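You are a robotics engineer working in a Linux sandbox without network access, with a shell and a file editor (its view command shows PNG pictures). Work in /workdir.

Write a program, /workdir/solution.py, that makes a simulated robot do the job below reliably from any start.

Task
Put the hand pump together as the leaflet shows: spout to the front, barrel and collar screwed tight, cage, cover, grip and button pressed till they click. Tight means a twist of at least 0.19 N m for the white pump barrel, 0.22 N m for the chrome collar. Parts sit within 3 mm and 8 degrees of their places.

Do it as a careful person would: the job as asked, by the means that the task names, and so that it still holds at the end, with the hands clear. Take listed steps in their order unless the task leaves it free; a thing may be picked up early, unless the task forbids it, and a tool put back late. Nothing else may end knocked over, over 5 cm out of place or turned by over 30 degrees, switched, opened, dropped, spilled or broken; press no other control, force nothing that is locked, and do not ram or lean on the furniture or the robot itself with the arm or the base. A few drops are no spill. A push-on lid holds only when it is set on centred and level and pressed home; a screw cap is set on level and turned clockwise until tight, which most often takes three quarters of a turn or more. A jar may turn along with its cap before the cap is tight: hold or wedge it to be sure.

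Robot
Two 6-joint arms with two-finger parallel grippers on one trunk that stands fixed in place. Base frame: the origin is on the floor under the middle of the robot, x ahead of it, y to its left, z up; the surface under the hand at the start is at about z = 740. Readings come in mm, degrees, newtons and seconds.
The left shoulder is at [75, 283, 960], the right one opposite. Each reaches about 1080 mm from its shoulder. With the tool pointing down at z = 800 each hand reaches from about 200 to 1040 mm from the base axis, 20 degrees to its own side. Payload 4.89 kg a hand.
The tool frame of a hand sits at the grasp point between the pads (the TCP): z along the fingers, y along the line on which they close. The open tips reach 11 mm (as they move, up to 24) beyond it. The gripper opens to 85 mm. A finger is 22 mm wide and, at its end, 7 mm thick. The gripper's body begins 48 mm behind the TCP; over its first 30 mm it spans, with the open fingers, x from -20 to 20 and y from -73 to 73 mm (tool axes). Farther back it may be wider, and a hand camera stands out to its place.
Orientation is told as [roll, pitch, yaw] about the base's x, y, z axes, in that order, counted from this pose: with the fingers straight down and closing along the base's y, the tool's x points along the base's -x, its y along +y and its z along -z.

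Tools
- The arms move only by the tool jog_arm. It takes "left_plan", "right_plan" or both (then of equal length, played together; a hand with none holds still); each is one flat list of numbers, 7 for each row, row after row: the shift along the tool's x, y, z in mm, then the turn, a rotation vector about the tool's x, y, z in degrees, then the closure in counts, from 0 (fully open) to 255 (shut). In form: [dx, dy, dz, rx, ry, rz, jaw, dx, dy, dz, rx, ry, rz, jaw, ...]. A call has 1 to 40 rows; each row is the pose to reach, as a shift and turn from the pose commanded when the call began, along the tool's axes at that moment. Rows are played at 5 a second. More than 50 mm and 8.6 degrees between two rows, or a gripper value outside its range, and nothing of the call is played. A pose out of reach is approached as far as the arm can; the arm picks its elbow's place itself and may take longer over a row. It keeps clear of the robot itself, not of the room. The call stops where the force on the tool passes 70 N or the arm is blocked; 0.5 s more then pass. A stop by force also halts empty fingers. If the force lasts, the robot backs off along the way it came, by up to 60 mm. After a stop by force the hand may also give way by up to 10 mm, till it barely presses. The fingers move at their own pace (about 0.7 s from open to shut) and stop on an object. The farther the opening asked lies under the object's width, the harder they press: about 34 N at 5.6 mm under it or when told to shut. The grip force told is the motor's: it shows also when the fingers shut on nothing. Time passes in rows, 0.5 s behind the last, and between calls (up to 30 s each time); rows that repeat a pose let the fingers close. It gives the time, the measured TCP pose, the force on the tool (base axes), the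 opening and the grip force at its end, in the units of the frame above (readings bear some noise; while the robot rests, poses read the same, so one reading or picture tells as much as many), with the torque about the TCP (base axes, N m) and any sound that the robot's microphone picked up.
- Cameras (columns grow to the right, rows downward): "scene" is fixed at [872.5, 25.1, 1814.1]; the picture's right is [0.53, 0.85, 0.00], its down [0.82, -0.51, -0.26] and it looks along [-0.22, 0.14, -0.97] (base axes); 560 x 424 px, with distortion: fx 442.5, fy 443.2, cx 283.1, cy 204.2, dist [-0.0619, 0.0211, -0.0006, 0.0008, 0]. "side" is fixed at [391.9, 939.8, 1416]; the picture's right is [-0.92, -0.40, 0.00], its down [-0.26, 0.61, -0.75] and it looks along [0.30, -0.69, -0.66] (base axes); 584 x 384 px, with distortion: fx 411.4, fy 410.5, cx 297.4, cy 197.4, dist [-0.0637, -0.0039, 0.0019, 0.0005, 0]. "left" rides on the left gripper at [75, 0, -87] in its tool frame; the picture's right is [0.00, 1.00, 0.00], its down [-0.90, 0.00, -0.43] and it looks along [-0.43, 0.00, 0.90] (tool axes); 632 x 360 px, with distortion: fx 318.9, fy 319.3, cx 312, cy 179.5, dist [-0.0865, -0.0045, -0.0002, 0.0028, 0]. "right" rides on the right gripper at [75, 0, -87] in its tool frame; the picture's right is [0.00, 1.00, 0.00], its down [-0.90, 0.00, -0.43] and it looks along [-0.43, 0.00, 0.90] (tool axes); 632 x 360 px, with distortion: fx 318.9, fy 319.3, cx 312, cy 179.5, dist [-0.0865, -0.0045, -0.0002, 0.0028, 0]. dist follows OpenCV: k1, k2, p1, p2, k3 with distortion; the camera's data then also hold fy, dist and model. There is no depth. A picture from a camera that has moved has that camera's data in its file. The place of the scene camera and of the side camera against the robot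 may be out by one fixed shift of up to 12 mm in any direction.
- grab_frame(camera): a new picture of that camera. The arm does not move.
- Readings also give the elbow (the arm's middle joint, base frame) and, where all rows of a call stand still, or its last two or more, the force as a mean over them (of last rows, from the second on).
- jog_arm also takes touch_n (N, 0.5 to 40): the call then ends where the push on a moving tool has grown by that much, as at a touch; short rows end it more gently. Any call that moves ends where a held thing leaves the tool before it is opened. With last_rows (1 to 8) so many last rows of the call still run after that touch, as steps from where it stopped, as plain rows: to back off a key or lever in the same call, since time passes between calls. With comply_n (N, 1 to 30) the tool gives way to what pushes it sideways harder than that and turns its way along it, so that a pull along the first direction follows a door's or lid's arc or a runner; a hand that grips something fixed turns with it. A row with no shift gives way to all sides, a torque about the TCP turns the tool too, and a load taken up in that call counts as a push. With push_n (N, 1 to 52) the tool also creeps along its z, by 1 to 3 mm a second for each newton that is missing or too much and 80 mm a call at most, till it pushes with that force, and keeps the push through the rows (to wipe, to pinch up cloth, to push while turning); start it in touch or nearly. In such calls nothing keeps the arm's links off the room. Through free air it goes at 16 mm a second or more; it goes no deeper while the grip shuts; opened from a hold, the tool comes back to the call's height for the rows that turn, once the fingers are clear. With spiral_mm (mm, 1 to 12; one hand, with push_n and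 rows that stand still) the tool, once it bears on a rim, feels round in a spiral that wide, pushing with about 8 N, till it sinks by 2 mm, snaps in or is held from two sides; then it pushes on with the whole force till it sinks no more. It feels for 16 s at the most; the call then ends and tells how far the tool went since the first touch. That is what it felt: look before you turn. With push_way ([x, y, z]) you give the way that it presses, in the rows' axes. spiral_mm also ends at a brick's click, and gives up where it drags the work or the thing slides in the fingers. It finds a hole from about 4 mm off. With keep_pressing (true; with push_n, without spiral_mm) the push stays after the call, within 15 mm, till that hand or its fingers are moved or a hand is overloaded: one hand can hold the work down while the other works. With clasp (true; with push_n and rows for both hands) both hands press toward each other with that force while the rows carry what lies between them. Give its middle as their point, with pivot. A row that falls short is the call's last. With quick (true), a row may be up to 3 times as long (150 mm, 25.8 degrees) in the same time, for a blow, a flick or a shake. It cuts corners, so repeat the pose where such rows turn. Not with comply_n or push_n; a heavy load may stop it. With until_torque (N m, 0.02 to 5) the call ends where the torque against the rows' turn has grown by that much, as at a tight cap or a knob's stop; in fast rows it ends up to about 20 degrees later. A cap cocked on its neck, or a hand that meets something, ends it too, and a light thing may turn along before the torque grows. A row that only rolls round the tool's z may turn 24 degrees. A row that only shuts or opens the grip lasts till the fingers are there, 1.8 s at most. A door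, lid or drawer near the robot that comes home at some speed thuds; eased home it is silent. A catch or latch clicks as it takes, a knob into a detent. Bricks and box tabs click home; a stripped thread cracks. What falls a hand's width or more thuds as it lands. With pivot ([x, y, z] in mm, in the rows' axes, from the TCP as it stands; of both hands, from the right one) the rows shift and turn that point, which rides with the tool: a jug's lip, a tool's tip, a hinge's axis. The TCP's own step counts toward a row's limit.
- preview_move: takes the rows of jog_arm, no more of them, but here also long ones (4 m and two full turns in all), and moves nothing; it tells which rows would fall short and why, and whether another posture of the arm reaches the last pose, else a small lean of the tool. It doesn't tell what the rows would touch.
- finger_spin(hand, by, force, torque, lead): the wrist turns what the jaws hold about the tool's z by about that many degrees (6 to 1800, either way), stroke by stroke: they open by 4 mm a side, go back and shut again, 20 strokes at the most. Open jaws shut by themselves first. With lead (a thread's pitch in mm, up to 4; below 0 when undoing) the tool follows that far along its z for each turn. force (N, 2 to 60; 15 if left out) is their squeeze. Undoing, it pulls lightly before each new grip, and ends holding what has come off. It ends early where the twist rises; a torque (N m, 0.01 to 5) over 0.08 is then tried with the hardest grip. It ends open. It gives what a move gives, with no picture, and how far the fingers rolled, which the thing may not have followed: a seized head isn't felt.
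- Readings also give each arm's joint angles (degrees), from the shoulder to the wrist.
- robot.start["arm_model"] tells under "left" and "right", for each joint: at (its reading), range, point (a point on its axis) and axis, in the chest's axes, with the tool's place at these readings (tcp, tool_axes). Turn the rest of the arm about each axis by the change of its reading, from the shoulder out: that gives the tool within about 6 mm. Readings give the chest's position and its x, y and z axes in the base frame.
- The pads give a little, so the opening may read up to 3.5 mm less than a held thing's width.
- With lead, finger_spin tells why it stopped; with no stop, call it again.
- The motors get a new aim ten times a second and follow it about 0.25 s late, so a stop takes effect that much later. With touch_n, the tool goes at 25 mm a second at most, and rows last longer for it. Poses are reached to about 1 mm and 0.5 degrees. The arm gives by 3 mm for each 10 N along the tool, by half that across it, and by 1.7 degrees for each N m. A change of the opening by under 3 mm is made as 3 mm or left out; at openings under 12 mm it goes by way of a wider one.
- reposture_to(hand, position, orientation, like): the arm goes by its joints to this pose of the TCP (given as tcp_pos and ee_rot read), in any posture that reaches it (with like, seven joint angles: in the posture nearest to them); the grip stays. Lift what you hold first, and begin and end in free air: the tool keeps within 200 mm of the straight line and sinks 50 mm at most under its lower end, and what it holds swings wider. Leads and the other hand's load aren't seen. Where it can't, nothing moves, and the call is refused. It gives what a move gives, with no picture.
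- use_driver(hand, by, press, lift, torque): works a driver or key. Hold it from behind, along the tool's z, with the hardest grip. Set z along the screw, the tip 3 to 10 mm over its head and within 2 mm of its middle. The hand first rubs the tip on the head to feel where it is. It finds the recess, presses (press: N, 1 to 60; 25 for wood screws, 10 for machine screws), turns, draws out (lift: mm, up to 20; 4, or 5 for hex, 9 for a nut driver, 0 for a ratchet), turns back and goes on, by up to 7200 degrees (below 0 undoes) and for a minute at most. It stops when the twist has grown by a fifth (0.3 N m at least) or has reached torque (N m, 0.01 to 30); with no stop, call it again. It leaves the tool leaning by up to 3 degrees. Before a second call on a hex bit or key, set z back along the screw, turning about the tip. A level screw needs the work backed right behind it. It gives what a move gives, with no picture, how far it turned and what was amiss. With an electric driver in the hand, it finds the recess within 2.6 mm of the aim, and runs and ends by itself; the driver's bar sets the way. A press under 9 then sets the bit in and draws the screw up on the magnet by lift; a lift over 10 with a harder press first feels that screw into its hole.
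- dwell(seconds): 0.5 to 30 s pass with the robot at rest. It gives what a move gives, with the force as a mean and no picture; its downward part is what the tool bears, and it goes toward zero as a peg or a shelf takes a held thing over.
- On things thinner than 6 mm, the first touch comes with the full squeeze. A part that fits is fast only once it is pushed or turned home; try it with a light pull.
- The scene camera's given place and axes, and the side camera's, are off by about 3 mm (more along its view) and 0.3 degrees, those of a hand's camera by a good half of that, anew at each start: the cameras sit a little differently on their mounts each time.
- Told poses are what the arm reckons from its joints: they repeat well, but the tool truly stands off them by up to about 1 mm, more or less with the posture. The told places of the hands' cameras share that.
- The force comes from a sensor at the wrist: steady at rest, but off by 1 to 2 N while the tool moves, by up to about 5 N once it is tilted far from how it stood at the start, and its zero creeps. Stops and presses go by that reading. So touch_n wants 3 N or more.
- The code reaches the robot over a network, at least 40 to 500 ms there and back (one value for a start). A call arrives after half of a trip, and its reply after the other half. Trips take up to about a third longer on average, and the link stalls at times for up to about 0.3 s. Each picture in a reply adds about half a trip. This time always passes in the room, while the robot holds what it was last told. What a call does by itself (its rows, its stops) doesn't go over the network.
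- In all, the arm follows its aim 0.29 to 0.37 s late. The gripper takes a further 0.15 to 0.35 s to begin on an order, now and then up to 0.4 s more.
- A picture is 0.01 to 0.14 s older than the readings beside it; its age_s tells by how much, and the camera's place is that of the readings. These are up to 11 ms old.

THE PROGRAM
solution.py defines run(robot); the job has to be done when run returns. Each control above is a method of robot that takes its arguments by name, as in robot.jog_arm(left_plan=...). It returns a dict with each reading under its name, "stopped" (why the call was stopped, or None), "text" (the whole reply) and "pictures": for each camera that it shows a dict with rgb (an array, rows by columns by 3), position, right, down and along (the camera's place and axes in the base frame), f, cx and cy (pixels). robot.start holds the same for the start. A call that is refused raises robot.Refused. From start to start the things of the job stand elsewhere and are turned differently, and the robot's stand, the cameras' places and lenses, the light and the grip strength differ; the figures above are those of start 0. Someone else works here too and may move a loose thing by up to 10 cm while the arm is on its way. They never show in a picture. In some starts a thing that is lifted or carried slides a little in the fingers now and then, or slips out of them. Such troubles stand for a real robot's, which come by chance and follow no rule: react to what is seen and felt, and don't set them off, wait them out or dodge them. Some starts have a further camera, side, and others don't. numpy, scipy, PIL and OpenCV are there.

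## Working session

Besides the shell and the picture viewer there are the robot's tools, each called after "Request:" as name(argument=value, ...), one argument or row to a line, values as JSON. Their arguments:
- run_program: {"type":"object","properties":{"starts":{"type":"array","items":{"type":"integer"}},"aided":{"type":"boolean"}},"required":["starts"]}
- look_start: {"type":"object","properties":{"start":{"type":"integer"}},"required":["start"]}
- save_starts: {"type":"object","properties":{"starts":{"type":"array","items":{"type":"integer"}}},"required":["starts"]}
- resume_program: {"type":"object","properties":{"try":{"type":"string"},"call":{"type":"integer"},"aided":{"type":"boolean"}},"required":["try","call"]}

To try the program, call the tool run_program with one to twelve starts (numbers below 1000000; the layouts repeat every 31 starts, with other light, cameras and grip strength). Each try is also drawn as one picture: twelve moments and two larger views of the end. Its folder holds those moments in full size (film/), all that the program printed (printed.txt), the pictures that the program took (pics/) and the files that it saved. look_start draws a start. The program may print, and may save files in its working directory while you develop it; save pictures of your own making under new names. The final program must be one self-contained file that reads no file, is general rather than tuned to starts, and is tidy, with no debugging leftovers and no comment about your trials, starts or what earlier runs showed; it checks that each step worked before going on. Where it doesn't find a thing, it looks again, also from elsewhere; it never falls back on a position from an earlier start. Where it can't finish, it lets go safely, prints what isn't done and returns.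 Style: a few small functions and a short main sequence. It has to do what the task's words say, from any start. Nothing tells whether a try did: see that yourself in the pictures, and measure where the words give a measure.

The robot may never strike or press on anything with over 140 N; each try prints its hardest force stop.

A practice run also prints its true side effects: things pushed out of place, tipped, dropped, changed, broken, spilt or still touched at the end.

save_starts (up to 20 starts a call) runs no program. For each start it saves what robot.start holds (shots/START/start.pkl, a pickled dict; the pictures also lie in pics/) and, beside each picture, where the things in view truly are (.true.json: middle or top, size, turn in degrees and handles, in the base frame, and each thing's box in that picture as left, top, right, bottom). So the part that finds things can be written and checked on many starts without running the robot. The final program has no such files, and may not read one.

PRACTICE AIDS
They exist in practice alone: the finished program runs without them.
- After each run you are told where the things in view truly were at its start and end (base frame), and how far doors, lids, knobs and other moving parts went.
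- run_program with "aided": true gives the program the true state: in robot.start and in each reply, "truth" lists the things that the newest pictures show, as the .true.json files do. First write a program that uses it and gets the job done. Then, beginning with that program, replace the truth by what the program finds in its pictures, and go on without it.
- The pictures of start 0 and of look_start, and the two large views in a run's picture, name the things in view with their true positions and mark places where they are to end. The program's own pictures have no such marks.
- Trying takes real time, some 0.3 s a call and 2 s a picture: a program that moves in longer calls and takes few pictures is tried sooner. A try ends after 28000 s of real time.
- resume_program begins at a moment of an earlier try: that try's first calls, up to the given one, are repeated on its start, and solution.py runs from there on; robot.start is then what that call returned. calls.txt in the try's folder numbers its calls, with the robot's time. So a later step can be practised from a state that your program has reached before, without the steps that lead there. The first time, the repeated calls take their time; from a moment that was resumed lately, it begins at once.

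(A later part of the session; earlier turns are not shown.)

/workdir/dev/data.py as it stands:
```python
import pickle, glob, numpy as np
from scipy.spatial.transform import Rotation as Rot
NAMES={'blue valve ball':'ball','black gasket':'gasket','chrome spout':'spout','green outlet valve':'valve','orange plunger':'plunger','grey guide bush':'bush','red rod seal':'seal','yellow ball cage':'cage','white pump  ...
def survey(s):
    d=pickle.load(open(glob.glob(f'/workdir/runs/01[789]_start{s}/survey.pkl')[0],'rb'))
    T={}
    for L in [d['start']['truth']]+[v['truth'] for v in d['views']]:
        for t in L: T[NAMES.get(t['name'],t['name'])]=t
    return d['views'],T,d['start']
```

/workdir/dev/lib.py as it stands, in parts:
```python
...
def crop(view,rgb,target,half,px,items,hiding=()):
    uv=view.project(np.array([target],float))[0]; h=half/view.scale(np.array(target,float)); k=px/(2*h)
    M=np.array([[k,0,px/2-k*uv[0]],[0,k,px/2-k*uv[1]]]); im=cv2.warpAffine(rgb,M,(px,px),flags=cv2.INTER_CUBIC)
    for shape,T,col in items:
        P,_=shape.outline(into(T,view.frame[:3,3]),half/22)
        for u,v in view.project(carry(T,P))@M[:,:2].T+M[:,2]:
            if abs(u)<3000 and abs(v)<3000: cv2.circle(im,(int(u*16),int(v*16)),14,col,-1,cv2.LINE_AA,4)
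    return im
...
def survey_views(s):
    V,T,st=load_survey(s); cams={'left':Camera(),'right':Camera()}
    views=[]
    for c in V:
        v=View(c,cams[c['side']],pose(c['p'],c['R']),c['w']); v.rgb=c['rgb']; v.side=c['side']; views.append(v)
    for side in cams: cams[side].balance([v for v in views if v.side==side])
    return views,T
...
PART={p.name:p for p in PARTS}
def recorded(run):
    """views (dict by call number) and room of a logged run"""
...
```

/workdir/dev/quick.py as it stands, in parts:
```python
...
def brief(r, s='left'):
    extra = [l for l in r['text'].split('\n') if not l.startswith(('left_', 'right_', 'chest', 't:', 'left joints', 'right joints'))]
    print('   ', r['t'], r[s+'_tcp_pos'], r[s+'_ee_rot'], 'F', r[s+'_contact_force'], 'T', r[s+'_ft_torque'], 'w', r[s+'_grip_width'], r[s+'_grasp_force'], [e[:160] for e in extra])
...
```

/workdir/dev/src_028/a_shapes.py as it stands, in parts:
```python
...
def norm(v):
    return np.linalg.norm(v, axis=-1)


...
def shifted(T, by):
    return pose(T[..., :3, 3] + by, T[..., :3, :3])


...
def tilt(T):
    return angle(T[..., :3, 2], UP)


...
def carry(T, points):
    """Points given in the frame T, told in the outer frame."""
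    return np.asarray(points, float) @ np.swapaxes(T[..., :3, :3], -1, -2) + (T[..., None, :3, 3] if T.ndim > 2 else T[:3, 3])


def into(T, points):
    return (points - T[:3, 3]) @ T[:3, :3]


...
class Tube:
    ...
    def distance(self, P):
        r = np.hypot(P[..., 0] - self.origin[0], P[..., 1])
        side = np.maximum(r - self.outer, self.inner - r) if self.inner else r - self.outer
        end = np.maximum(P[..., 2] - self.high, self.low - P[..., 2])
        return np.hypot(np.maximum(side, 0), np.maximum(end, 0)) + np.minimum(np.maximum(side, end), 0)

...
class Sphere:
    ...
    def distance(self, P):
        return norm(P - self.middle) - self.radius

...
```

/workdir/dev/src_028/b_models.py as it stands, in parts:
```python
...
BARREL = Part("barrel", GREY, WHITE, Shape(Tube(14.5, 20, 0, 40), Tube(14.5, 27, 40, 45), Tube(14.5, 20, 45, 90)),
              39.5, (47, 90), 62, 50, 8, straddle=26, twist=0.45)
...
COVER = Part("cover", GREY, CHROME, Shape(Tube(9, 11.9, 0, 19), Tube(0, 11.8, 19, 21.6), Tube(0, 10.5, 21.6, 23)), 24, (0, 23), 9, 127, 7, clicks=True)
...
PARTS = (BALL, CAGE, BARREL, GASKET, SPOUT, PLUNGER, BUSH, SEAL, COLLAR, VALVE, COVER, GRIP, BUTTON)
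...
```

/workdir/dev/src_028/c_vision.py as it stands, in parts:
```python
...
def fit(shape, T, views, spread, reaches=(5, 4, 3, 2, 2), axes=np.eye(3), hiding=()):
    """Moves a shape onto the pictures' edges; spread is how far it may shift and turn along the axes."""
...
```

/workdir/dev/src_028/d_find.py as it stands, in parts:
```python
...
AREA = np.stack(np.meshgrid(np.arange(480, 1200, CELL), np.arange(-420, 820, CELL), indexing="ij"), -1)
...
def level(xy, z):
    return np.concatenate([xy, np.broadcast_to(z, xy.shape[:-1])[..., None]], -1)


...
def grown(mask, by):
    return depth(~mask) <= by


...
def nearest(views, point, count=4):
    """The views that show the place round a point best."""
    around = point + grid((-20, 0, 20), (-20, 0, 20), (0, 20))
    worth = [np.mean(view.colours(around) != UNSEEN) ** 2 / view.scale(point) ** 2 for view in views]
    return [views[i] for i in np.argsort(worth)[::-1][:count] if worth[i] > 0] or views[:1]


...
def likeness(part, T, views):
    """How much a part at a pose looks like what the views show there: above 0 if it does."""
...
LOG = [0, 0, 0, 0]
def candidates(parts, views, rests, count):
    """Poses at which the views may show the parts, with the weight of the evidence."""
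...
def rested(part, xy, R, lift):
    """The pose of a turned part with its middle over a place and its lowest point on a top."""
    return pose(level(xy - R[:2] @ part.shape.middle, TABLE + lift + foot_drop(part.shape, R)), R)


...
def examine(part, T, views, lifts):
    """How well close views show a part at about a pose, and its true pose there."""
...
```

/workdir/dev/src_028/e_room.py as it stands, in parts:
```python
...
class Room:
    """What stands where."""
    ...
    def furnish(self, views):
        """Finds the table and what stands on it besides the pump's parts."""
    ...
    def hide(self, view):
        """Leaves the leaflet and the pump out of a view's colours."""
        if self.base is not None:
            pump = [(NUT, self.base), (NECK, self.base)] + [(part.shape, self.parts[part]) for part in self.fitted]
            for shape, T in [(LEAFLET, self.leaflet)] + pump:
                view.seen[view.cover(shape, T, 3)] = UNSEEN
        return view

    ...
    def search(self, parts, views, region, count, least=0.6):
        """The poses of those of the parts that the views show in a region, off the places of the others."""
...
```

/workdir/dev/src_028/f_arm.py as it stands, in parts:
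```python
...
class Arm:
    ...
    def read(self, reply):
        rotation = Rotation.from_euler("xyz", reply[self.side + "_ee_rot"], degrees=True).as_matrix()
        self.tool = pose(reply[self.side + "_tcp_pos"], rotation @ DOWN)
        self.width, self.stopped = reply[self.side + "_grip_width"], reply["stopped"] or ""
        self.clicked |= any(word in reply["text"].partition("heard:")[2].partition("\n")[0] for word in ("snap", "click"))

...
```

View /workdir/runs/028_start0/film.png

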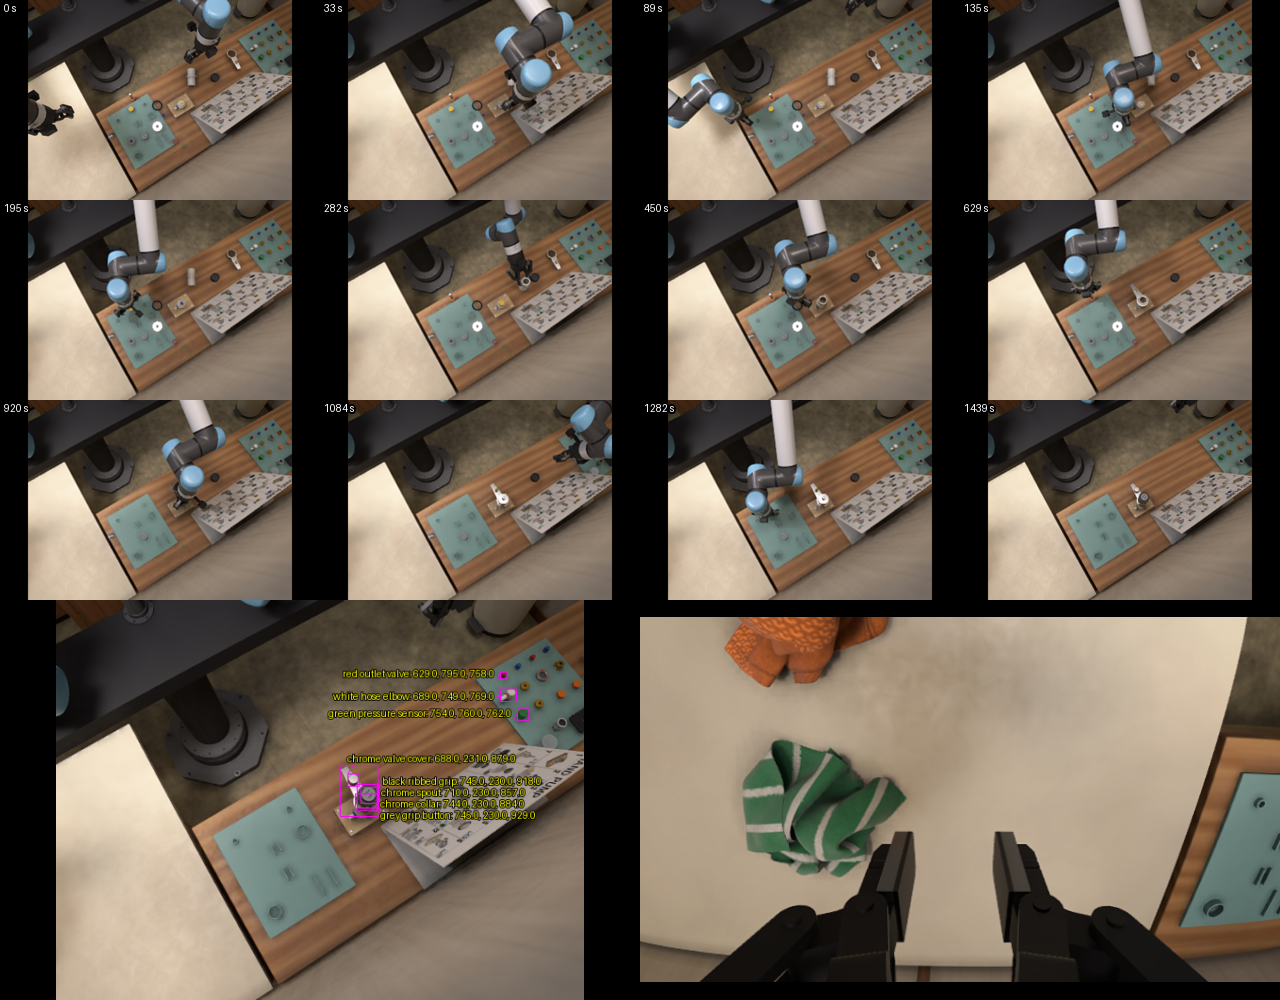

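```bash
cd /workdir; cat > dev/brief.sh <<'EOF'
#!/bin/sh
# brief.sh RUNPREFIX : key lines
for d in runs/$1*; do echo "== $d"; grep -E 'TROUBLE|REVIEW|REFUSED|Traceback|Error|survey found|spout yaw|END' $d/log.txt | cut -c1-170; echo "   pushed:" $(grep PUSHED $d/log.txt | awk '{printf "%s:%s%s ", $4,$5,($7=="True"?"c":"")}'); done
EOF
sh dev/brief.sh 028; grep -v '   \. ' runs/028_start8/log.txt | sed -n '/INSTALL barrel/,$p' | head -14 | cut -c1-200
```

```text
== runs/028_start0
[22 33s] survey found 12
[212 608s] spout yaw 0.0 seat [688.4 229.  838.5] -90.0
[269 751s] !! TROUBLE the fingers did not get the seal ['pick']
[324 968s] spout yaw -2.0 seat [689.4 230.4 839. ] -92.0
[368 1056s] survey found 12
[390 1098s] survey found 12
[412 1139s] survey found 12
[434 1180s] survey found 13
[539 1438s] END cpu 128
   pushed: ball:-0.4 cage:-0.3c barrel:0.1 gasket:0.0 spout:0.1 plunger:-0.1 bush:0.1 seal:-0.1 collar:0.1 valve:-0.4 cover:-0.2c grip:-0.8c button:-0.9c
== runs/028_start1
[22 28s] survey found 13
[200 534s] spout yaw -0.2 seat [738.6 179.9 838.1] -90.0
[281 728s] !! TROUBLE the fingers met something on their way to the seal ['pick']
[297 770s] !! TROUBLE the fingers met something on their way to the seal ['pick']
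[394 1087s] spout yaw -0.1 seat [739.6 179.7 838.6] -90.0
[550 1421s] END cpu 113
   pushed: ball:-0.7 cage:-1.0c barrel:-0.1 gasket:0.0 spout:0.0 plunger:-0.2 bush:0.0 seal:-0.2 collar:-0.2 valve:-0.3 cover:-0.3c grip:-1.5c button:-0.9c
== runs/028_start2
[22 30s] survey found 13
[217 589s] spout yaw 0.1 seat [738.2  80.2 838.4] -90.0
[271 714s] !! TROUBLE the bush slipped out of the fingers ['pick', 'slide', 'play']
[367 1022s] spout yaw -1.7 seat [739.3  81.4 838.9] -91.0
[530 1392s] END cpu 112
   pushed: ball:-0.8 cage:-0.6c barrel:-0.3 gasket:-0.5 spout:-0.4 plunger:-0.5 bush:-0.5 seal:-0.6 collar:-0.6 valve:-0.4 cover:-0.5c grip:-1.4c button:-1.3c
== runs/028_start3
[22 29s] survey found 13
[104 229s] REVIEW moved grip at [776.8 322.1 749.4] tilt 0.5 err [-0.2 -0.9 -0.6] true tilt 0
[174 476s] spout yaw -0.1 seat [788.1 179.9 838.2] -90.0
[252 657s] !! TROUBLE the fingers did not get the seal ['pick']
[327 920s] spout yaw -2.2 seat [788.9 181.7 838.7] -92.0
[494 1293s] END cpu 101
   pushed: ball:-1.5 cage:-1.2c barrel:-0.8 gasket:-0.5 spout:-0.8 plunger:-1.0 bush:-0.9 seal:-0.9 collar:-0.8 valve:-1.0 cover:-0.7c grip:-2.3c button:-1.9c
== runs/028_start7
[22 31s] survey found 13
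[193 521s] spout yaw -0.4 seat [688.6  79.6 838.4] -90.0
[313 894s] spout yaw 0.3 seat [689.5  78.3 839. ] -89.0
[442 1171s] END cpu 91
   pushed: ball:-0.3 cage:0.1c barrel:0.4 gasket:0.3 spout:0.3 plunger:0.2 bush:0.3 seal:0.1 collar:0.2 valve:0.2 cover:0.2c grip:-0.8c button:-0.4c
== runs/028_start8
[22 26s] survey found 13
[106 229s] !! TROUBLE the barrel is no longer where it was ['pick']
[115 256s] !! TROUBLE the barrel is no longer where it was ['pick']
[124 284s] !! TROUBLE the barrel is no longer where it was ['pick']
[133 312s] !! TROUBLE the barrel is no longer where it was ['pick']
[142 340s] !! TROUBLE the barrel is no longer where it was ['pick']
[151 369s] !! TROUBLE the barrel is no longer where it was ['pick']
[153 373s] END cpu 74
   pushed: ball:-0.4 cage:-0.1c
[97 201s] ==== INSTALL barrel last jog_arm
[104 216s]   examine 0.88 barrel at [701.8 359.3 766.8] tilt 99.0 err [-0.2  0.3 -0.2] true tilt 99
[104 216s]   examine 0.88 barrel at [701.8 359.3 766.8] tilt 99.0 err [-0.2  0.3 -0.2] true tilt 99
[104 216s] located barrel at [701.8 359.3 766.8] tilt 99.0 err [-0.2  0.3 -0.2] true tilt 99
[104 216s] pick left barrel lean 52 tool tilt 47 [-11.9   0.   69.7]
[106 229s] !! TROUBLE the barrel is no longer where it was ['pick']
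[106 229s] recover left
[106 229s] recover right
[106 229s] ==== INSTALL barrel last grab_frame
[113 245s]   examine 0.81 barrel at [701.8 359.2 766.8] tilt 99.0 err [-0.2  0.2 -0.2] true tilt 99
[113 245s]   examine 0.81 barrel at [701.8 359.1 766.8] tilt 99.0 err [-0.2  0.1 -0.2] true tilt 99
[113 245s] located barrel at [701.8 359.1 766.8] tilt 99.0 err [-0.2  0.1 -0.2] true tilt 99
[113 245s] pick left barrel lean 52 tool tilt 47 [-11.9   0.   69.7]
[115 256s] !! TROUBLE the barrel is no longer where it was ['pick']
```

```bash
cd /workdir; grep -B7 -A3 'TROUBLE' runs/028_start0/log.txt runs/028_start3/log.txt -h| cut -c1-260; cat dev/lib.py dev/show.py dev/crops.py
```

```text
[264 736s]   examine 0.83 seal at [880.7 103.9 750.5] tilt 0.0 err [-0.3 -1.1  0.5] true tilt 0
[264 736s] located seal at [880.7 103.9 750.5] tilt 0.0 err [-0.3 -1.1  0.5] true tilt 0
[264 736s] pick left seal lean 0 tool tilt 0 [ 0.   0.  24.3]
[265 744s]      . jog l 23  [880.8 103.8 821.7] [ 0.1 -0.2 27. ] F [ 0.2 -0.9  0.1] w 35.6 0.0 
[267 746s]      . jog l 2  [880.7 103.8 797.2] [ 0.1 -0.2 26.9] F [-0.3 -0.9  0.4] w 35.6 0.1 
[268 748s]      . jog l 6 {'touch_n': 4} [880.2 103.9 770.8] [ 0.  -0.2 26.9] F [-0.6 -1.7  1.5] w 35.6 0.1 
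[269 751s]      . jog l 1  [880.8 104.2 771.9] [ 0.  -0.1 26.9] F [-0.9 -1.   4.6] w 18.9 8.6 
[269 751s] !! TROUBLE the fingers did not get the seal ['pick']
[269 751s] recover left
[270 753s]      . jog l 1  [881.1 103.7 771.5] [ 0.  -0.1 26.9] F [ 0.  -1.6  4.3] w 26.5 1.2 
[271 754s]      . jog l 3  [880.4 103.8 809.8] [ 0.  -0.1 26.9] F [ 0.  -0.8 -0.1] w 26.5 0.0 
--
[247 644s]   examine 0.90 seal at [ 716.5 -104.1  750.5] tilt 0.0 err [-0.5 -0.1  0.5] true tilt 0
[247 644s] located seal at [ 716.5 -104.1  750.5] tilt 0.0 err [-0.5 -0.1  0.5] true tilt 0
[247 644s] pick left seal lean 0 tool tilt 0 [ 0.   0.  24.3]
[248 651s]      . jog l 18  [ 716.9 -104.5  822.6] [  0.    0.  -33.1] F [0.  0.  0.1] w 35.6 0.1 
[250 652s]      . jog l 2  [ 716.7 -103.9  797.1] [  0.    0.  -33.1] F [0.6 0.1 0. ] w 35.6 0.1 
[251 654s]      . jog l 6 {'touch_n': 4} [ 716.3 -104.   770.1] [  0.    0.  -33.1] F [0.4 0.2 0.3] w 35.6 0.1 
[252 657s]      . jog l 1  [ 716.4 -103.9  771.3] [  0.    0.1 -33.1] F [-0.8 -0.3  2.9] w 16.1 30.7 
[252 657s] !! TROUBLE the fingers did not get the seal ['pick']
[252 657s] recover left
[253 659s]      . jog l 1  [ 716.9 -104.5  771. ] [  0.    0.1 -33.1] F [0.4 0.9 2.7] w 25.3 0.0 
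[254 660s]      . jog l 3  [ 716.9 -104.6  810.7] [  0.    0.1 -33.1] F [ 0.5 -0.3 -0.2] w 25.5 0.1 
import sys,glob,pickle,time; sys.path[:0]=['/workdir/dev']
exec(''.join(open(f).read() for f in sorted(glob.glob('/workdir/src/[a-y]_*.py'))))
from PIL import Image
from viz import sheet
from data import survey as load_survey
np.set_printoptions(precision=2,suppress=True,linewidth=170)
def crop(view,rgb,target,half,px,items,hiding=()):
    uv=view.project(np.array([target],float))[0]; h=half/view.scale(np.array(target,float)); k=px/(2*h)
    M=np.array([[k,0,px/2-k*uv[0]],[0,k,px/2-k*uv[1]]]); im=cv2.warpAffine(rgb,M,(px,px),flags=cv2.INTER_CUBIC)
    for shape,T,col in items:
        P,_=shape.outline(into(T,view.frame[:3,3]),half/22)
        for u,v in view.project(carry(T,P))@M[:,:2].T+M[:,2]:
            if abs(u)<3000 and abs(v)<3000: cv2.circle(im,(int(u*16),int(v*16)),14,col,-1,cv2.LINE_AA,4)
    return im
def told_tool(c): return pose(c['position'],np.c_[c['right'],c['down'],c['along']])@np.linalg.inv(CAMERA)
def survey_views(s):
    V,T,st=load_survey(s); cams={'left':Camera(),'right':Camera()}
    views=[]
    for c in V:
        v=View(c,cams[c['side']],pose(c['p'],c['R']),c['w']); v.rgb=c['rgb']; v.side=c['side']; views.append(v)
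    for side in cams: cams[side].balance([v for v in views if v.side==side])
    return views,T
def yaw_of(T): return np.degrees(np.arctan2(T[1,0],T[0,0]))
def room_views(s):
    views,T=survey_views(s); r=pickle.load(open(f'/workdir/dev/rooms/room{s}.pkl','rb'))
    for v in views: v.camera.mount=r['mounts'][v.side]; v.seen[v.cover(LEAFLET,r['leaf'],4)]=UNSEEN; v.seen[v.cover(BASE,r['base'],2)]=UNSEEN
    allowed=np.all(abs(into(r['table'],level(AREA,TABLE))[...,:2])<r['half']+2,-1)
    for o,h in r['others']: allowed&=AREA[...,1]<o[1,3]-h[1]-3
    ground=lambda xy: TABLE+8*(BOARD.distance(into(r['board'],level(xy,TABLE+4)))<0)
    return views,T,allowed,ground,r
PART={p.name:p for p in PARTS}
def recorded(run):
    """views (dict by call number) and room of a logged run"""
    d=pickle.load(open(f'/workdir/runs/{run}/rec.pkl','rb')); room=Room(); cams={'left':Camera(),'right':Camera()}; views={}
    if d['snaps']:
        s=d['snaps'][min(d['snaps'])]
        room.base,room.leaflet,room.table,room.tops=s['base'],s['leaflet'],s['table'],s['tops']
        room.fixtures=[(Shape(*[Tube(*b) if isinstance(b,tuple) else Hull(b) for b in bs]),U) for bs,U in s['fixtures']]
        room.parts={PART[k]:U for k,U in s['parts'].items()}
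        for c,e in zip(cams.values(),s['arms']): c.mount,c.tint=e['mount'],e['tint']
    class Lazy(dict):
        def __missing__(self,n):
            e=info[n]; pic=dict(e['pic']); pic['rgb']=cv2.imdecode(pic['rgb'],1)
            v=View(pic,cams[e['side']],e['tool'],e['width']); v.rgb=pic['rgb']; v.info=e
            at(n); self[n]=room.hide(v); return v
    info={e['n']:e for e in d['views']}
    def at(n):
        room.parts={PART[k]:U for k,U in info[n]['parts'].items()}
        ks=[k for k in d['snaps'] if k<n]; room.fitted=[PART[k] for k in d['snaps'][max(ks)]['fitted']] if ks else []
    return Lazy(),info,room,at
import sys; sys.path[:0]=['/workdir/dev']
import pickle,cv2,numpy as np
from PIL import Image
run=sys.argv[1]; d=pickle.load(open(f'/workdir/runs/{run}/rec.pkl','rb')); info={e['n']:e for e in d['views']}
ims=[]
for n in map(int,sys.argv[2:]):
    im=cv2.imdecode(info[n]['pic']['rgb'],1).copy(); cv2.putText(im,f"{n} {info[n]['by']}",(5,15),0,0.5,(255,255,0),1); ims.append(im)
if len(ims)%2 and len(ims)>1: ims.append(0*ims[0])
Image.fromarray(np.vstack([np.hstack(ims[i:i+2]) for i in range(0,len(ims),2)])).save('/tmp/s.png')
import sys; sys.path[:0]=['/workdir/dev']
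from lib import *
# crops.py part half run:n,n,n run:n...   (part centre from truth if there, else from belief)
part,half=PART[sys.argv[1]],float(sys.argv[2]); ims=[]
for arg in sys.argv[3:]:
    run,ns=arg.split(':'); V,info,room,at=recorded(run)
    for n in map(int,ns.split(',')):
        v=V[n]; e=info[n]; T=e['tool']@e['load'][1] if e['load'] else e['parts'].get(part.name)
        c=np.array(e['truth'][part.name]['centre'])-[0,.8,0] if part.name in e['truth'] else carry(T,part.shape.middle)
        im=crop(v,v.rgb,c,half,250,[(part.shape,T,(255,0,255))]*(T is not None and bool(int(__import__('os').environ.get('O',0)))))
        cv2.putText(im,f"{run[:3]}.{run[9:]} {n}",(3,12),0,0.45,(255,255,0),1); ims.append(im)
k=min(5,len(ims)); ims+=[0*ims[0]]*(-len(ims)%k)
Image.fromarray(np.vstack([np.hstack(ims[i:i+k]) for i in range(0,len(ims),k)])).save('/tmp/s.png')
```

```bash
cd /workdir; cat > /tmp/a.py <<'EOF'
import sys; sys.path[:0]=['/workdir/dev']
from lib import *
V,info,room,at=recorded('028_start8')
for n in (106,115):
    v=V[n]; T=info[n]['parts']['barrel']
    print(n,info[n]['by'],likeness(BARREL,T,[v]),np.array(LOG))
EOF
python3 /tmp/a.py; python3 dev/show.py 028_start8 104 106
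```

```text
106 pick -0.5631394484472982 [ 0.5   0.89  0.   -1.15  0.  ]
115 pick -0.5543627845696684 [ 0.51  0.89  0.   -1.15  0.  ]
```

View /tmp/s.png

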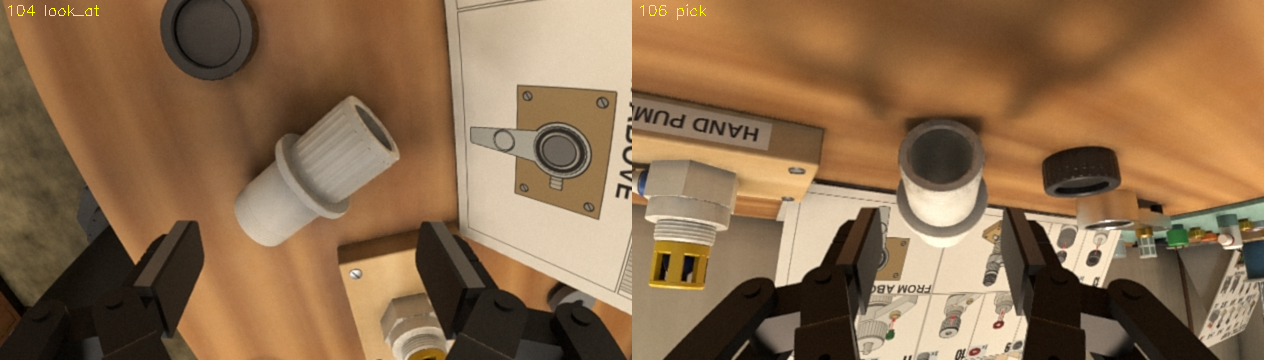

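```bash
cd /workdir; for s in 0 2 3 7; do echo start $s; awk '/pick left seal/{f=1} f{print} /PUSHED seal/{f=0}' runs/028_start$s/log.txt | grep -v examine | tail -19 | cut -c1-200 | sed 's/      \. jog//' | sed -n '4,13p'; done; echo; awk '/INSTALL seal/{f=1} f{print} /PUSHED seal/{f=0}' runs/028_start1/log.txt | grep -E -v 'examine|F \[.*w 85' | cut -c1-230 | sed 's/      \. jog//' | head -50
```

```text
start 0
[282 782s] l 6 {'touch_n': 4} [879.8 104.5 770.7] [ 0.3 -0.1 29.9] F [ 0.2 -0.7  0.5] w 36.5 0.0 stopped in row 6 (left hand): the force on the tool changed by as much as was asked; the com
[283 784s] l 1  [879.6 104.5 771.9] [-0.1  0.3 29.9] F [ 0.4 -1.   3.5] w 19.7 13.2 
[284 787s] l 4  [879.9 104.5 805.5] [-0.1  0.2 29.9] F [ 0.1 -0.7  0.4] w 19.7 11.9 
[284 787s] seat seal
[285 792s] l 20  [743.9 229.2 966. ] [0.  0.5 0. ] F [ 0.2 -1.4  0.5] w 19.7 12.1 
[286 792s]   hold seal at [744.1 229.2 944.6] tilt 0.2 err [ 1.1 -0.8  0.6] true tilt 0 changed [0. 0. 0. 0. 0. 0.]
[287 794s] l 3  [743.9 229.  948.9] [0.  0.5 0. ] F [ 0.6 -1.1  0.1] w 19.7 12.6 
[288 796s] l 13 {'touch_n': 5} [743.9 228.8 942.6] [0.  0.5 0. ] F [ 0.5 -0.1  0.5] w 23.5 24.6 stopped in row 4 (left hand): the force on the tool changed by as much as was asked; the comm
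[288 796s] seated seal [ 0.1 -0.4 29.7]
[289 797s] l 1  [743.8 228.8 942.5] [0.  0.5 0. ] F [ 0.5 -0.1  0.1] w 33.2 0.1 
start 2
[325 843s] l 6 {'touch_n': 4} [731.3 315.8 762.7] [-0.3  0.   3.3] F [ 0.2 -0.6 -0.2] w 36.0 0.1 
[326 845s] l 1  [731.7 316.4 763.9] [-0.1  0.   3.3] F [-0.3  0.4  4.9] w 19.2 14.0 
[327 847s] l 4  [731.5 316.3 797. ] [-0.1  0.   3.3] F [ 0.7 -0.6 -0.6] w 19.2 13.6 
[327 847s] seat seal
[328 852s] l 23  [794.3  80.1 965.6] [-0.1  0.   0.5] F [ 0.6 -0.6 -0.7] w 19.2 13.7 
[329 852s]   hold seal at [794.3  80.1 944.2] tilt 0.1 err [0.3 0.1 0.2] true tilt 0 changed [0. 0. 0. 0. 0. 0.]
[330 854s] l 3  [794.1  80.4 948.5] [-0.1  0.   0.5] F [ 0.7 -0.6  0.1] w 19.2 13.0 
[331 856s] l 13 {'touch_n': 5} [794.7  80.  942.6] [-0.1  0.   0.5] F [ 0.7 -0.5 -0.3] w 23.1 32.2 stopped in row 5 (left hand): the force on the tool changed by as much as was asked; the c
[331 856s] seated seal [ 0.6 -0.2 29.7]
[332 857s] l 1  [794.5  80.  942.6] [-0.1  0.   0.5] F [ 0.8 -0.6 -0.5] w 33.6 0.0 
start 3
[265 686s] l 6 {'touch_n': 4} [ 716.7 -104.1  770.3] [  0.   0. -27.] F [0.3 0.  0.2] w 36.3 0.1 
[266 688s] l 1  [ 716.5 -104.2  771.5] [  0.   -0.1 -27.1] F [0.3 0.1 3.2] w 19.6 10.0 
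[267 690s] l 4  [ 716.2 -104.2  804.9] [  0.    0.  -27.1] F [0.3 0.3 0.2] w 19.6 9.2 
[267 690s] seat seal
[268 696s] l 26  [843.  180.8 965.3] [ 0.1 -0.3 -0.2] F [ 0.1 -0.3  0.5] w 19.6 9.6 
[269 696s]   hold seal at [843.2 180.8 944.3] tilt 0.2 err [ 0.2 -0.2  0.3] true tilt 0 changed [0. 0. 0. 0. 0. 0.]
[270 698s] l 3  [843.  180.6 948.6] [ 0.  -0.3 -0.2] F [ 0.2 -0.4  0.4] w 19.6 9.8 
[271 699s] l 13 {'touch_n': 5} [843.  180.5 941. ] [ 0.1 -0.4 -0.2] F [ 0.5 -0.3  0. ] w 24.0 30.9 stopped in row 5 (left hand): the force on the tool changed by as much as was asked; the c
[271 699s] seated seal [-0.5  0.2 28.5]
[272 700s] l 1  [842.7 180.6 942.1] [ 0.1 -0.3 -0.2] F [ 0.  -0.3  0.1] w 33.2 0.1 
start 7
[271 712s] l 6 {'touch_n': 4} [657.   -6.5 763. ] [  0.    0.1 -47.8] F [-0.2  0.1  2.4] w 36.0 0.2 
[272 715s] l 1  [657.1  -7.1 764.4] [  0.   0. -48.] F [-0.3  0.1  5.4] w 20.4 12.2 
[273 717s] l 4  [656.7  -6.7 797.1] [  0.   0. -48.] F [ 0.  -0.1 -0.5] w 20.4 10.6 
[273 717s] seat seal
[274 722s] l 24  [745.   78.8 966.3] [ 0.  -0.1 -0.7] F [-0.5  0.  -0.1] w 20.4 10.9 
[275 722s]   hold seal at [744.8  78.8 944.4] tilt 0.1 err [-0.2 -1.2 -0.6] true tilt 1 changed [0. 0. 0. 0. 0. 0.]
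[276 724s] l 3  [744.8  79.4 948.8] [ 0.  -0.1 -0.2] F [ 0.3  0.  -0.1] w 20.4 11.2 
[277 726s] l 13 {'touch_n': 5} [745.3  79.2 941.2] [ 0.  -0.2 -0.2] F [ 0.   0.  -0.8] w 24.4 29.6 stopped in row 5 (left hand): the force on the tool changed by as much as was asked; the c
[277 726s] seated seal [ 0.7 -0.1 27.8]
[278 727s] l 1  [745.2  79.1 941.6] [ 0.  -0.2 -0.2] F [ 0.4  0.1 -0.5] w 33.6 0.0 

[267 692s] ==== INSTALL seal last jog_arm
[268 696s] l 14  [ 811.  -177.7  809.9] [-24.   -2.8  45.6] F [-1.3 -0.8  0.3] w 84.7 0.0 
[270 702s] l 22  [ 811.1 -177.6  809.9] [  23.8   -3.7 -120.8] F [-0.9 -0.3 -0.6] w 84.7 0.0 
[271 703s] l 4  [ 811.2 -177.5  810. ] [  24.     2.7 -134.4] F [-0.8  0.1 -0.4] w 84.7 0.0 
[273 706s] l 10  [ 811.1 -177.5  810. ] [ 10.1  21.8 167.1] F [-0.8  0.3 -0.3] w 84.7 0.0 
[274 706s] located seal at [ 832.9 -194.8  745.9] tilt 20.7 err [-0.1  0.2 -1.1] true tilt 21
[274 706s] pick right seal lean 0 tool tilt 21 [ 0.   0.  24.9]
[275 716s] l 28  [ 559.6  440.7 1035.6] [ -0.5  -3.2 -29.9] F [ 0.4  0.1 -0.3] w 84.7 0.0 
[276 718s] l 6  [ 520.1  539.9 1060.8] [ 0.  -0.2 -0.1] F [ 0.  -0.1 -0.1] w 84.7 0.0 
[277 723s] r 19  [ 833.  -220.   813.5] [ -0.4  20.5 -90. ] F [-0.5  0.7 -1.2] w 36.5 0.0 
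[279 724s] r 4  [ 832.3 -195.6  790.3] [  0.    0.  -90.1] F [ 0.1 -0.1  0. ] w 36.5 0.1 
[280 726s] r 6 {'touch_n': 4} [ 832.7 -195.4  770.5] [  0.    0.1 -90.1] F [0.1 0.1 1.5] w 36.5 0.2 stopped in row 5 (right hand): the force on the tool changed by as much as was asked; the commanded pose now l
[281 728s] r 4 {'touch_n': 4} [ 832.7 -195.4  770.5] [  0.    0.1 -90.1] F [0.  0.2 1.7] w 36.5 0.3 stopped in row 4 (right hand): the force on the tool changed by as much as was asked; the commanded pose now l
[281 728s] !! TROUBLE the fingers met something on their way to the seal ['pick']
[281 728s] recover left
[281 728s] recover right
[282 729s] r 1  [ 832.7 -195.5  770.5] [  0.    0.1 -90.1] F [-0.1  0.   0.9] w 44.4 0.1 
[283 730s] r 3  [ 832.5 -195.7  810. ] [  0.    0.1 -90.1] F [-0.5  0.   0.2] w 44.4 0.1 
[283 730s] ==== INSTALL seal last jog_arm
[284 735s] r 19  [ 518.9 -539.2 1060.5] [-0.1  0.1 -0.2] F [ 0.2  0.2 -0.4] w 44.4 0.0 
[285 741s] l 26  [ 809.2 -178.6  807.8] [  24.1    2.7 -134.4] F [-0.8  0.3 -0.1] w 84.7 0.1 
[287 746s] l 22  [ 810.7 -178.2  806.7] [-22.2  -8.7  31.5] F [-1.   0.3 -0.6] w 84.7 0.2 
[288 748s] l 4  [ 811.  -177.4  806.7] [-24.   -2.7  45.6] F [-0.9 -0.1 -0.1] w 84.7 0.1 
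[290 752s] l 12  [ 810.8 -177.6  806.6] [ -9.2  22.3 118.2] F [-1.2  0.  -0.6] w 84.7 0.0 
[291 752s] located seal at [ 833.1 -194.6  746. ] tilt 20.0 err [ 0.1  0.4 -1. ] true tilt 21
[291 752s] pick right seal lean 0 tool tilt 20 [ 0.   0.  24.9]
[292 761s] l 25  [ 522.5  540.6 1061. ] [ 0.   0.2 -0.3] F [-0.4  0.3 -0.5] w 84.7 0.1 
[293 766s] r 19  [ 834.  -218.5  814.1] [ -0.7  19.8 -90. ] F [ 0.   0.7 -0.9] w 36.5 0.0 
[295 767s] r 4  [ 833.1 -195.5  790.3] [  0.1   0.  -90.2] F [ 0.4 -0.7 -0.3] w 36.5 0.0 
[296 769s] r 6 {'touch_n': 4} [ 833.1 -195.4  770.6] [  0.    0.  -90.2] F [0.  0.1 1.3] w 36.5 0.2 stopped in row 5 (right hand): the force on the tool changed by as much as was asked; the commanded pose now l
[297 770s] r 4 {'touch_n': 4} [ 833.1 -195.4  770.6] [  0.    0.  -90.2] F [-0.2  0.3  1.3] w 36.5 0.2 stopped in row 4 (right hand): the force on the tool changed by as much as was asked; the commanded pose now l
[297 770s] !! TROUBLE the fingers met something on their way to the seal ['pick']
[297 770s] recover left
[297 770s] recover right
[298 772s] r 1  [ 833.1 -195.4  770.6] [  0.    0.  -90.2] F [ 0.3 -0.1  0.8] w 44.4 0.0 
[299 773s] r 3  [ 832.8 -195.5  810.7] [  0.1   0.  -90.2] F [-0.2  0.   0. ] w 44.4 0.2 
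[299 773s] ==== INSTALL seal last jog_arm
[300 778s] r 19  [ 519.2 -539.3 1060. ] [ 0.1 -0.1  0.1] F [-0.1  0.2 -0.6] w 44.4 0.1 
[301 784s] l 26  [ 811.5 -177.3  805.8] [  23.9    2.9 -134.4] F [-0.7  0.6 -0.3] w 84.7 0.1 
[303 789s] l 22  [ 811.1 -177.5  806. ] [-22.4  -8.4  31.7] F [-1.3  0.4 -0.8] w 84.7 0.0 
[304 791s] l 4  [ 811.3 -177.5  806.3] [-24.   -2.8  45.5] F [-1.1  0.5 -0.1] w 84.7 0.0 
[306 794s] l 12  [ 811.3 -177.7  806.5] [ -9.4  22.3 118.2] F [-1.5  0.4 -0.4] w 84.7 0.1 
[307 794s] located seal at [ 833.1 -194.8  745.7] tilt 20.1 err [ 0.1  0.2 -1.3] true tilt 21
[307 794s] pick right seal lean 0 tool tilt 20 [ 0.   0.  24.9]
[308 804s] l 25  [ 519.6  540.1 1060.1] [ 0.   0.2 -0.1] F [-0.2  0.1 -0.2] w 84.7 0.1 
[309 808s] r 19  [ 833.4 -219.7  813.1] [  0.2 -20.1  89.8] F [-0.1  0.4 -1.1] w 36.5 0.2 
[311 810s] r 2  [ 833.1 -210.8  789.5] [  0.5 -21.1  90.2] F [-0.4  0.2 -1.5] w 36.5 0.1 
[312 812s] r 6 {'touch_n': 4} [ 832.1 -201.8  765.8] [  0.5 -21.1  90.2] F [-0.1 -1.2  1.5] w 36.5 0.4 
[313 813s] r 1  [ 832.1 -201.7  766.5] [  0.5 -21.2  89.7] F [-1.2  0.7  2.9] w 20.0 13.9 
[314 815s] r 4  [ 832.2 -201.8  799.3] [  0.5 -21.1  89.7] F [-0.2  0.7 -2.6] w 20.0 13.2 
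```

```bash
cd /workdir; awk '/INSTALL bush/{f=1} f{print} /PUSHED bush/{f=0}' runs/028_start2/log.txt | grep -E -v 'F \[.*w 85' | cut -c1-230 | sed 's/      \. jog//' | head -32
```

```text
[258 682s] ==== INSTALL bush last jog_arm
[259 685s] l 11  [701.8 300.9 817.6] [-0.2 -0.1 15. ] F [0.4 0.  0.2] w 84.3 0.0 
[261 690s] l 18  [702.5 301.5 818.1] [   0.    -0.2 -105.2] F [0.2 0.  0.2] w 84.3 0.1 
[263 695s] l 21  [702.6 301.2 817.8] [-0.1 -0.2 57.5] F [ 0.4  0.3 -0.3] w 84.3 0.0 
[264 698s] l 12  [701.7 301.  817.9] [  0.2   0.  135. ] F [ 0.6 -0.2 -0.3] w 84.3 0.0 
[265 698s]   examine 0.86 bush at [701.9 301.5 747.8] tilt 0.0 err [-0.1 -0.5 -0.2] true tilt 0
[265 698s]   examine 0.87 bush at [701.9 301.5 747.8] tilt 0.0 err [-0.1 -0.5 -0.2] true tilt 0
[265 698s]   examine 0.36 button at [703.1 301.9 753.8] tilt 21.3 err [-107.9  467.9   -9.2] true tilt 0
[265 698s] located bush at [701.9 301.5 747.8] tilt 0.0 err [-0.1 -0.5 -0.2] true tilt 0
[265 698s] pick left bush lean 0 tool tilt 0 [ 0.   0.  31.6]
[266 707s] l 19  [701.3 301.6 821.3] [0.1 0.  6. ] F [ 0.3 -0.2 -0.1] w 47.6 0.0 
[268 709s] l 2  [701.6 301.6 796.4] [0.1 0.  6.1] F [ 0.5 -0.3  0. ] w 47.6 0.0 
[269 711s] l 6 {'touch_n': 4} [702.  301.4 771.9] [0.1 0.  6.1] F [ 0.8 -0.3  0.3] w 47.6 0.1 
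[270 713s] l 1  [702.  301.4 772.1] [0.1 0.  6. ] F [ 0.8 -0.1  2.9] w 36.4 54.8 
[271 714s] l 4  [701.7 301.2 806.9] [ 0.1 -0.1  6. ] F [ 0.5 -0.1 -0.8] w 28.3 0.1 stopped in row 4 (left hand): the held thing left the tool; the commanded pose is now the measured one
[271 714s] !! TROUBLE the bush slipped out of the fingers ['pick', 'slide', 'play']
[271 714s] recover left
[271 714s] recover right
[271 714s] ==== INSTALL bush last jog_arm
[278 730s]   examine 0.38 bush at [708.8 307.2 747.8] tilt 0.0 err [-2.2  0.2 -0.2] true tilt 0
[278 730s]   examine 0.87 bush at [710.8 307.7 747.8] tilt 0.0 err [-0.2  0.7 -0.2] true tilt 0
[278 730s]   examine 0.36 button at [711.9 307.2 753.5] tilt 20.2 err [-99.1 473.2  -9.5] true tilt 0
[278 730s] located bush at [710.8 307.7 747.8] tilt 0.0 err [-0.2  0.7 -0.2] true tilt 0
[278 730s] pick left bush lean 0 tool tilt 0 [ 0.   0.  31.6]
[279 738s] l 19  [711.  308.2 821.5] [-0.3 -0.2  5.9] F [ 0.4 -0.6 -0.1] w 47.9 0.1 
[281 740s] l 2  [710.6 308.1 797. ] [ 0.2 -0.2  6.3] F [ 0.2 -0.3 -0.4] w 47.9 0.1 
[282 742s] l 6 {'touch_n': 4} [710.8 308.  771.4] [ 0.2 -0.2  6.3] F [ 0.4 -0.5  0.2] w 47.9 0.0 
[283 744s] l 1  [710.8 308.  771.6] [ 0.2 -0.2  6.3] F [ 0.4 -0.4  0.1] w 35.7 53.9 
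[284 746s] l 4  [710.5 307.9 806.4] [ 0.2 -0.2  6.3] F [ 0.4  0.1 -0.8] w 35.7 54.4 
[284 746s] seat bush
[285 751s] l 23  [794.1  80.1 974. ] [-0.1  0.2  0.3] F [ 0.9 -0.3 -0.3] w 35.7 54.8 
[286 751s]   hold bush at [793.9  80.1 950.2] tilt 0.4 err [0.9 0.1 0.2] true tilt 0 changed [0. 0. 0. 0. 0. 0.]
```

```bash
cd /workdir; cat > /tmp/a.py <<'EOF'
import sys; sys.path[:0]=['/workdir/dev']
from lib import *
import re,collections
res=collections.defaultdict(list)
for run in sorted(glob.glob('/workdir/runs/028*')):
    run=run.split('/')[-1]; V,info,room,at=recorded(run)
    picks=[(int(m[1]),m[2]) for m in re.finditer(r'\[(\d+) \d+s\] pick \w+ (\w+)',open(f'/workdir/runs/{run}/log.txt').read())]
    for n,e in info.items():
        if e['by']!='pick': continue
        name=[p for k,p in picks if k<n][-1]; part=PART[name]; v=V[n]; T=e['parts'][name]
        out=[]
        for d in ((0,0,0),(12,0,0),(0,-25,0),(-70,30,0)):
            U=fit(part.shape,shifted(T,np.array(d,float)),[v],(2,2,0.3,0.01,0.01,2),(4,3,2,2))
            l=likeness(part,U,[v]); out.append((LOG[0],LOG[1]-LOG[2],l,norm(U[:3,3]-T[:3,3])))
        res[name].append(out)
for k,a in res.items():
    a=np.array(a); print(k,len(a),'true min edge/col/like',a[:,0,:3].min(0),'maxmove %.1f'%a[:,0,3].max(),'| off12 max',a[:,1,:3].max(0),'off25',a[:,2,:3].max(0),'off70',a[:,3,:3].max(0))
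EOF
python3 /tmp/a.py; cat dev/mkrooms.py dev/par.sh
```

```text
ball 8 true min edge/col/like [0.56 0.88 0.71] maxmove 0.8 | off12 max [ 0.17 -0.04 -0.68] off25 [ 0.11  0.   -0.69] off70 [ 0.12  0.   -0.68]
cage 6 true min edge/col/like [0.67 0.93 0.81] maxmove 0.6 | off12 max [ 0.19  0.18 -0.42] off25 [ 0.18 -0.17 -0.79] off70 [ 0.16  0.   -0.64]
barrel 12 true min edge/col/like [ 0.58  0.86 -0.51] maxmove 1.9 | off12 max [ 0.27  0.47 -0.21] off25 [ 0.21  0.21 -0.48] off70 [ 0.13  0.17 -0.7 ]
gasket 7 true min edge/col/like [0.61 0.74 0.57] maxmove 0.6 | off12 max [ 0.26 -0.09 -0.68] off25 [ 0.18  0.08 -0.56] off70 [ 0.16  0.   -0.66]
spout 5 true min edge/col/like [0.51 0.83 0.36] maxmove 0.5 | off12 max [ 0.22  0.44 -0.28] off25 [ 0.14 -0.07 -0.74] off70 [ 0.17  0.06 -0.57]
plunger 9 true min edge/col/like [0.56 0.9  0.69] maxmove 0.7 | off12 max [ 0.3   0.16 -0.44] off25 [ 0.14 -0.05 -0.75] off70 [ 0.22  0.   -0.58]
bush 7 true min edge/col/like [0.57 0.89 0.66] maxmove 0.5 | off12 max [ 0.21  0.2  -0.45] off25 [ 0.21  0.   -0.63] off70 [ 0.23  0.12 -0.64]
seal 11 true min edge/col/like [0.61 0.87 0.72] maxmove 1.4 | off12 max [ 0.24  0.09 -0.48] off25 [ 0.25  0.08 -0.47] off70 [ 0.15  0.   -0.65]
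collar 7 true min edge/col/like [0.52 0.87 0.52] maxmove 0.7 | off12 max [ 0.23  0.35 -0.26] off25 [ 0.16  0.2  -0.46] off70 [ 0.16  0.01 -0.64]
valve 8 true min edge/col/like [0.57 0.81 0.59] maxmove 0.6 | off12 max [ 0.17 -0.12 -0.78] off25 [ 0.14  0.   -0.66] off70 [ 0.13  0.   -0.67]
cover 9 true min edge/col/like [0.4  0.71 0.18] maxmove 0.8 | off12 max [ 0.25  0.19 -0.44] off25 [ 0.19  0.36 -0.3 ] off70 [ 0.16  0.   -0.67]
grip 5 true min edge/col/like [0.65 0.9  0.77] maxmove 0.7 | off12 max [ 0.21  0.51 -0.1 ] off25 [ 0.17  0.07 -0.6 ] off70 [ 0.11  0.   -0.69]
button 8 true min edge/col/like [0.45 0.95 0.62] maxmove 0.8 | off12 max [ 0.21  0.35 -0.31] off25 [ 0.12 -0.1  -0.79] off70 [ 0.13  0.   -0.67]
import sys; sys.path[:0]=['/workdir/dev']
from lib import *
for s in (range(int(sys.argv[1]),31,2) if len(sys.argv)==2 else map(int,sys.argv[2:])):
    t0=time.time(); views,T=survey_views(s); room=Room(); room.furnish(views); views=[room.hide(v) for v in views]
    for count in (3,6):
        todo=[p for p in PARTS if p not in room.parts]
        if todo: room.parts.update(room.search(todo,views,room.table,count))
    out=[]
    for p in PARTS:
        t=T[p.name]
        if p not in room.parts: out.append(p.name+' MISSING'); continue
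        U=room.parts[p]; e=carry(U,p.shape.middle)-t['centre']; tl=tilt(U)
        if norm(e)>5 or (abs(tl-t['tilt'])>30 and p is not BALL): out.append(f"{p.name} e{norm(e):.0f} t{tl:.0f}/{t['tilt']}")
    print(s,round(time.time()-t0),*out,sep=' | ',flush=True)
    pickle.dump(dict(base=room.base,leaflet=room.leaflet,table=room.table,tops=room.tops,fixtures=[([b.corners if isinstance(b,Hull) else (b.inner,b.outer,b.low,b.high) for b in sh.bodies],U) for sh,U in room.fixtures],parts={p.name:U for p,U in room.parts.items()},truth=T),open(f'/workdir/dev/rooms/full{s}.pkl','wb'))
#!/bin/bash
export OMP_NUM_THREADS=1 OPENBLAS_NUM_THREADS=1
python3 "$@" 0 > /tmp/o0 2>&1 & python3 "$@" 1 > /tmp/o1 2>&1; wait; cat /tmp/o0 /tmp/o1 > /tmp/o; grep -v '^#' /tmp/o | sort -n -u | cut -c1-330
```

```bash
cd /workdir; time dev/par.sh dev/mkrooms.py
```

```text
0 | 18 | cover MISSING
1 | 16
2 | 16
3 | 16
4 | 15 | button e9 t7/25
5 | 15
6 | 16
7 | 16
8 | 15
9 | 16 | plunger e6 t95/95 | cover e2 t7/89
10 | 16
11 | 16
12 | 15 | valve e2 t176/0
13 | 15
14 | 15 | cover e6 t6/21
15 | 14
16 | 16 | spout e5 t3/0 | valve e6 t5/0
17 | 16
18 | 16
19 | 15
20 | 15 | bush e2 t178/27 | cover e2 t4/90
21 | 15 | plunger e7 t1/0
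22 | 17
23 | 16 | button e7 t3/28
24 | 15 | ball e5 t0/0
25 | 16
26 | 15
27 | 15 | bush e6 t4/22
28 | 13
29 | 14 | button e6 t11/28
30 | 15
real	4m7.535s
user	7m27.580s
sys	0m21.971s
```

```bash
cd /workdir; cat > /tmp/a.py <<'EOF'
import sys; sys.path[:0]=['/workdir/dev']
from lib import *
s=0
views,T=survey_views(s); room=Room(); room.furnish(views); views=[room.hide(v) for v in views]
room.parts.update(room.search([p for p in PARTS if p is not COVER],views,room.table,3))
c=np.array(T['cover']['centre'],float); print(c,T['cover'])
region=room.table.copy()
for other,U in room.parts.items(): region[region]=other.shape.distance(into(U,level(AREA[region],carry(U,other.shape.middle)[2])))>2
rests={lift: region & grown(room.tops==lift,12) for lift in (0,8,16)}
for sc,p,U in sorted(candidates([COVER],views,rests,6),key=lambda o:-o[0])[:10]:
    near=nearest(views,carry(U,p.shape.middle)); likeness(p,U,near); print('%.2f'%sc,carry(U,p.shape.middle),'%.0f'%tilt(U),np.array(LOG))
near=nearest(views,c)
sc,U=examine(COVER,rested(COVER,c[:2],np.eye(3),0),near,[0]); likeness(COVER,U,near); print(sc,carry(U,COVER.shape.middle),tilt(U),np.array(LOG))
ims=[crop(v,v.rgb,c,50,250,[]) for v in near]
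pal=np.array([(80,160,150),(150,90,40),(200,200,200),(0,0,255),(0,255,0),(255,255,0),(255,128,0),(255,0,0),(0,0,0)],np.uint8)
Image.fromarray(np.vstack([np.hstack(ims),np.hstack([crop(v,pal[v.seen],c,50,250,[]) for v in near])])).save('/tmp/s.png')
EOF
python3 /tmp/a.py
```

```text
[ 691. -155.  752.] {'name': 'chrome valve cover', 'centre': [691.0, -155.0, 752.0], 'size': [24.0, 24.0, 23.0], 'yaw': -5.0, 'tilt': 89, 'foot_top_z': [737.0, 767.0]}
0.39 [ 692.29 -157.99  754.12] 89 [ 0.47  0.87  0.29 -0.25 -0.08]
0.08 [ 692.52 -157.43  754.56] 90 [ 0.45  0.84  0.3  -0.28 -0.08]
-0.05 [ 692.18 -158.11  751.67] 9 [ 0.47  0.87  0.31 -0.28 -0.13]
-0.27 [990.43 242.45 750.62] 1 [ 0.25  0.86  0.39 -0.35  0.  ]
-0.37 [540.59 782.3  752.45] 21 [ 0.2   0.89  0.41 -0.34  0.  ]
-0.69 [674.46 333.94 752.68] 14 [0.23 0.98 0.59 0.44 0.  ]
-0.77 [671.06 334.33 752.92] 101 [0.26 0.94 0.58 0.46 0.  ]
-0.88 [616.45 375.51 751.27] 92 [ 0.29  0.98  0.65  0.31 -0.01]
-0.95 [763.27  71.36 760.12] 8 [ 0.29  0.84  0.43 -0.21 -0.08]
-0.96 [543.97 786.31 751.82] 99 [ 0.2   0.77  0.39 -0.33  0.  ]
0.4329150063125695 [ 690.8  -158.69  751.9 ] 89.99999977514096 [ 0.47  0.96  0.27 -0.23  0.03]
```

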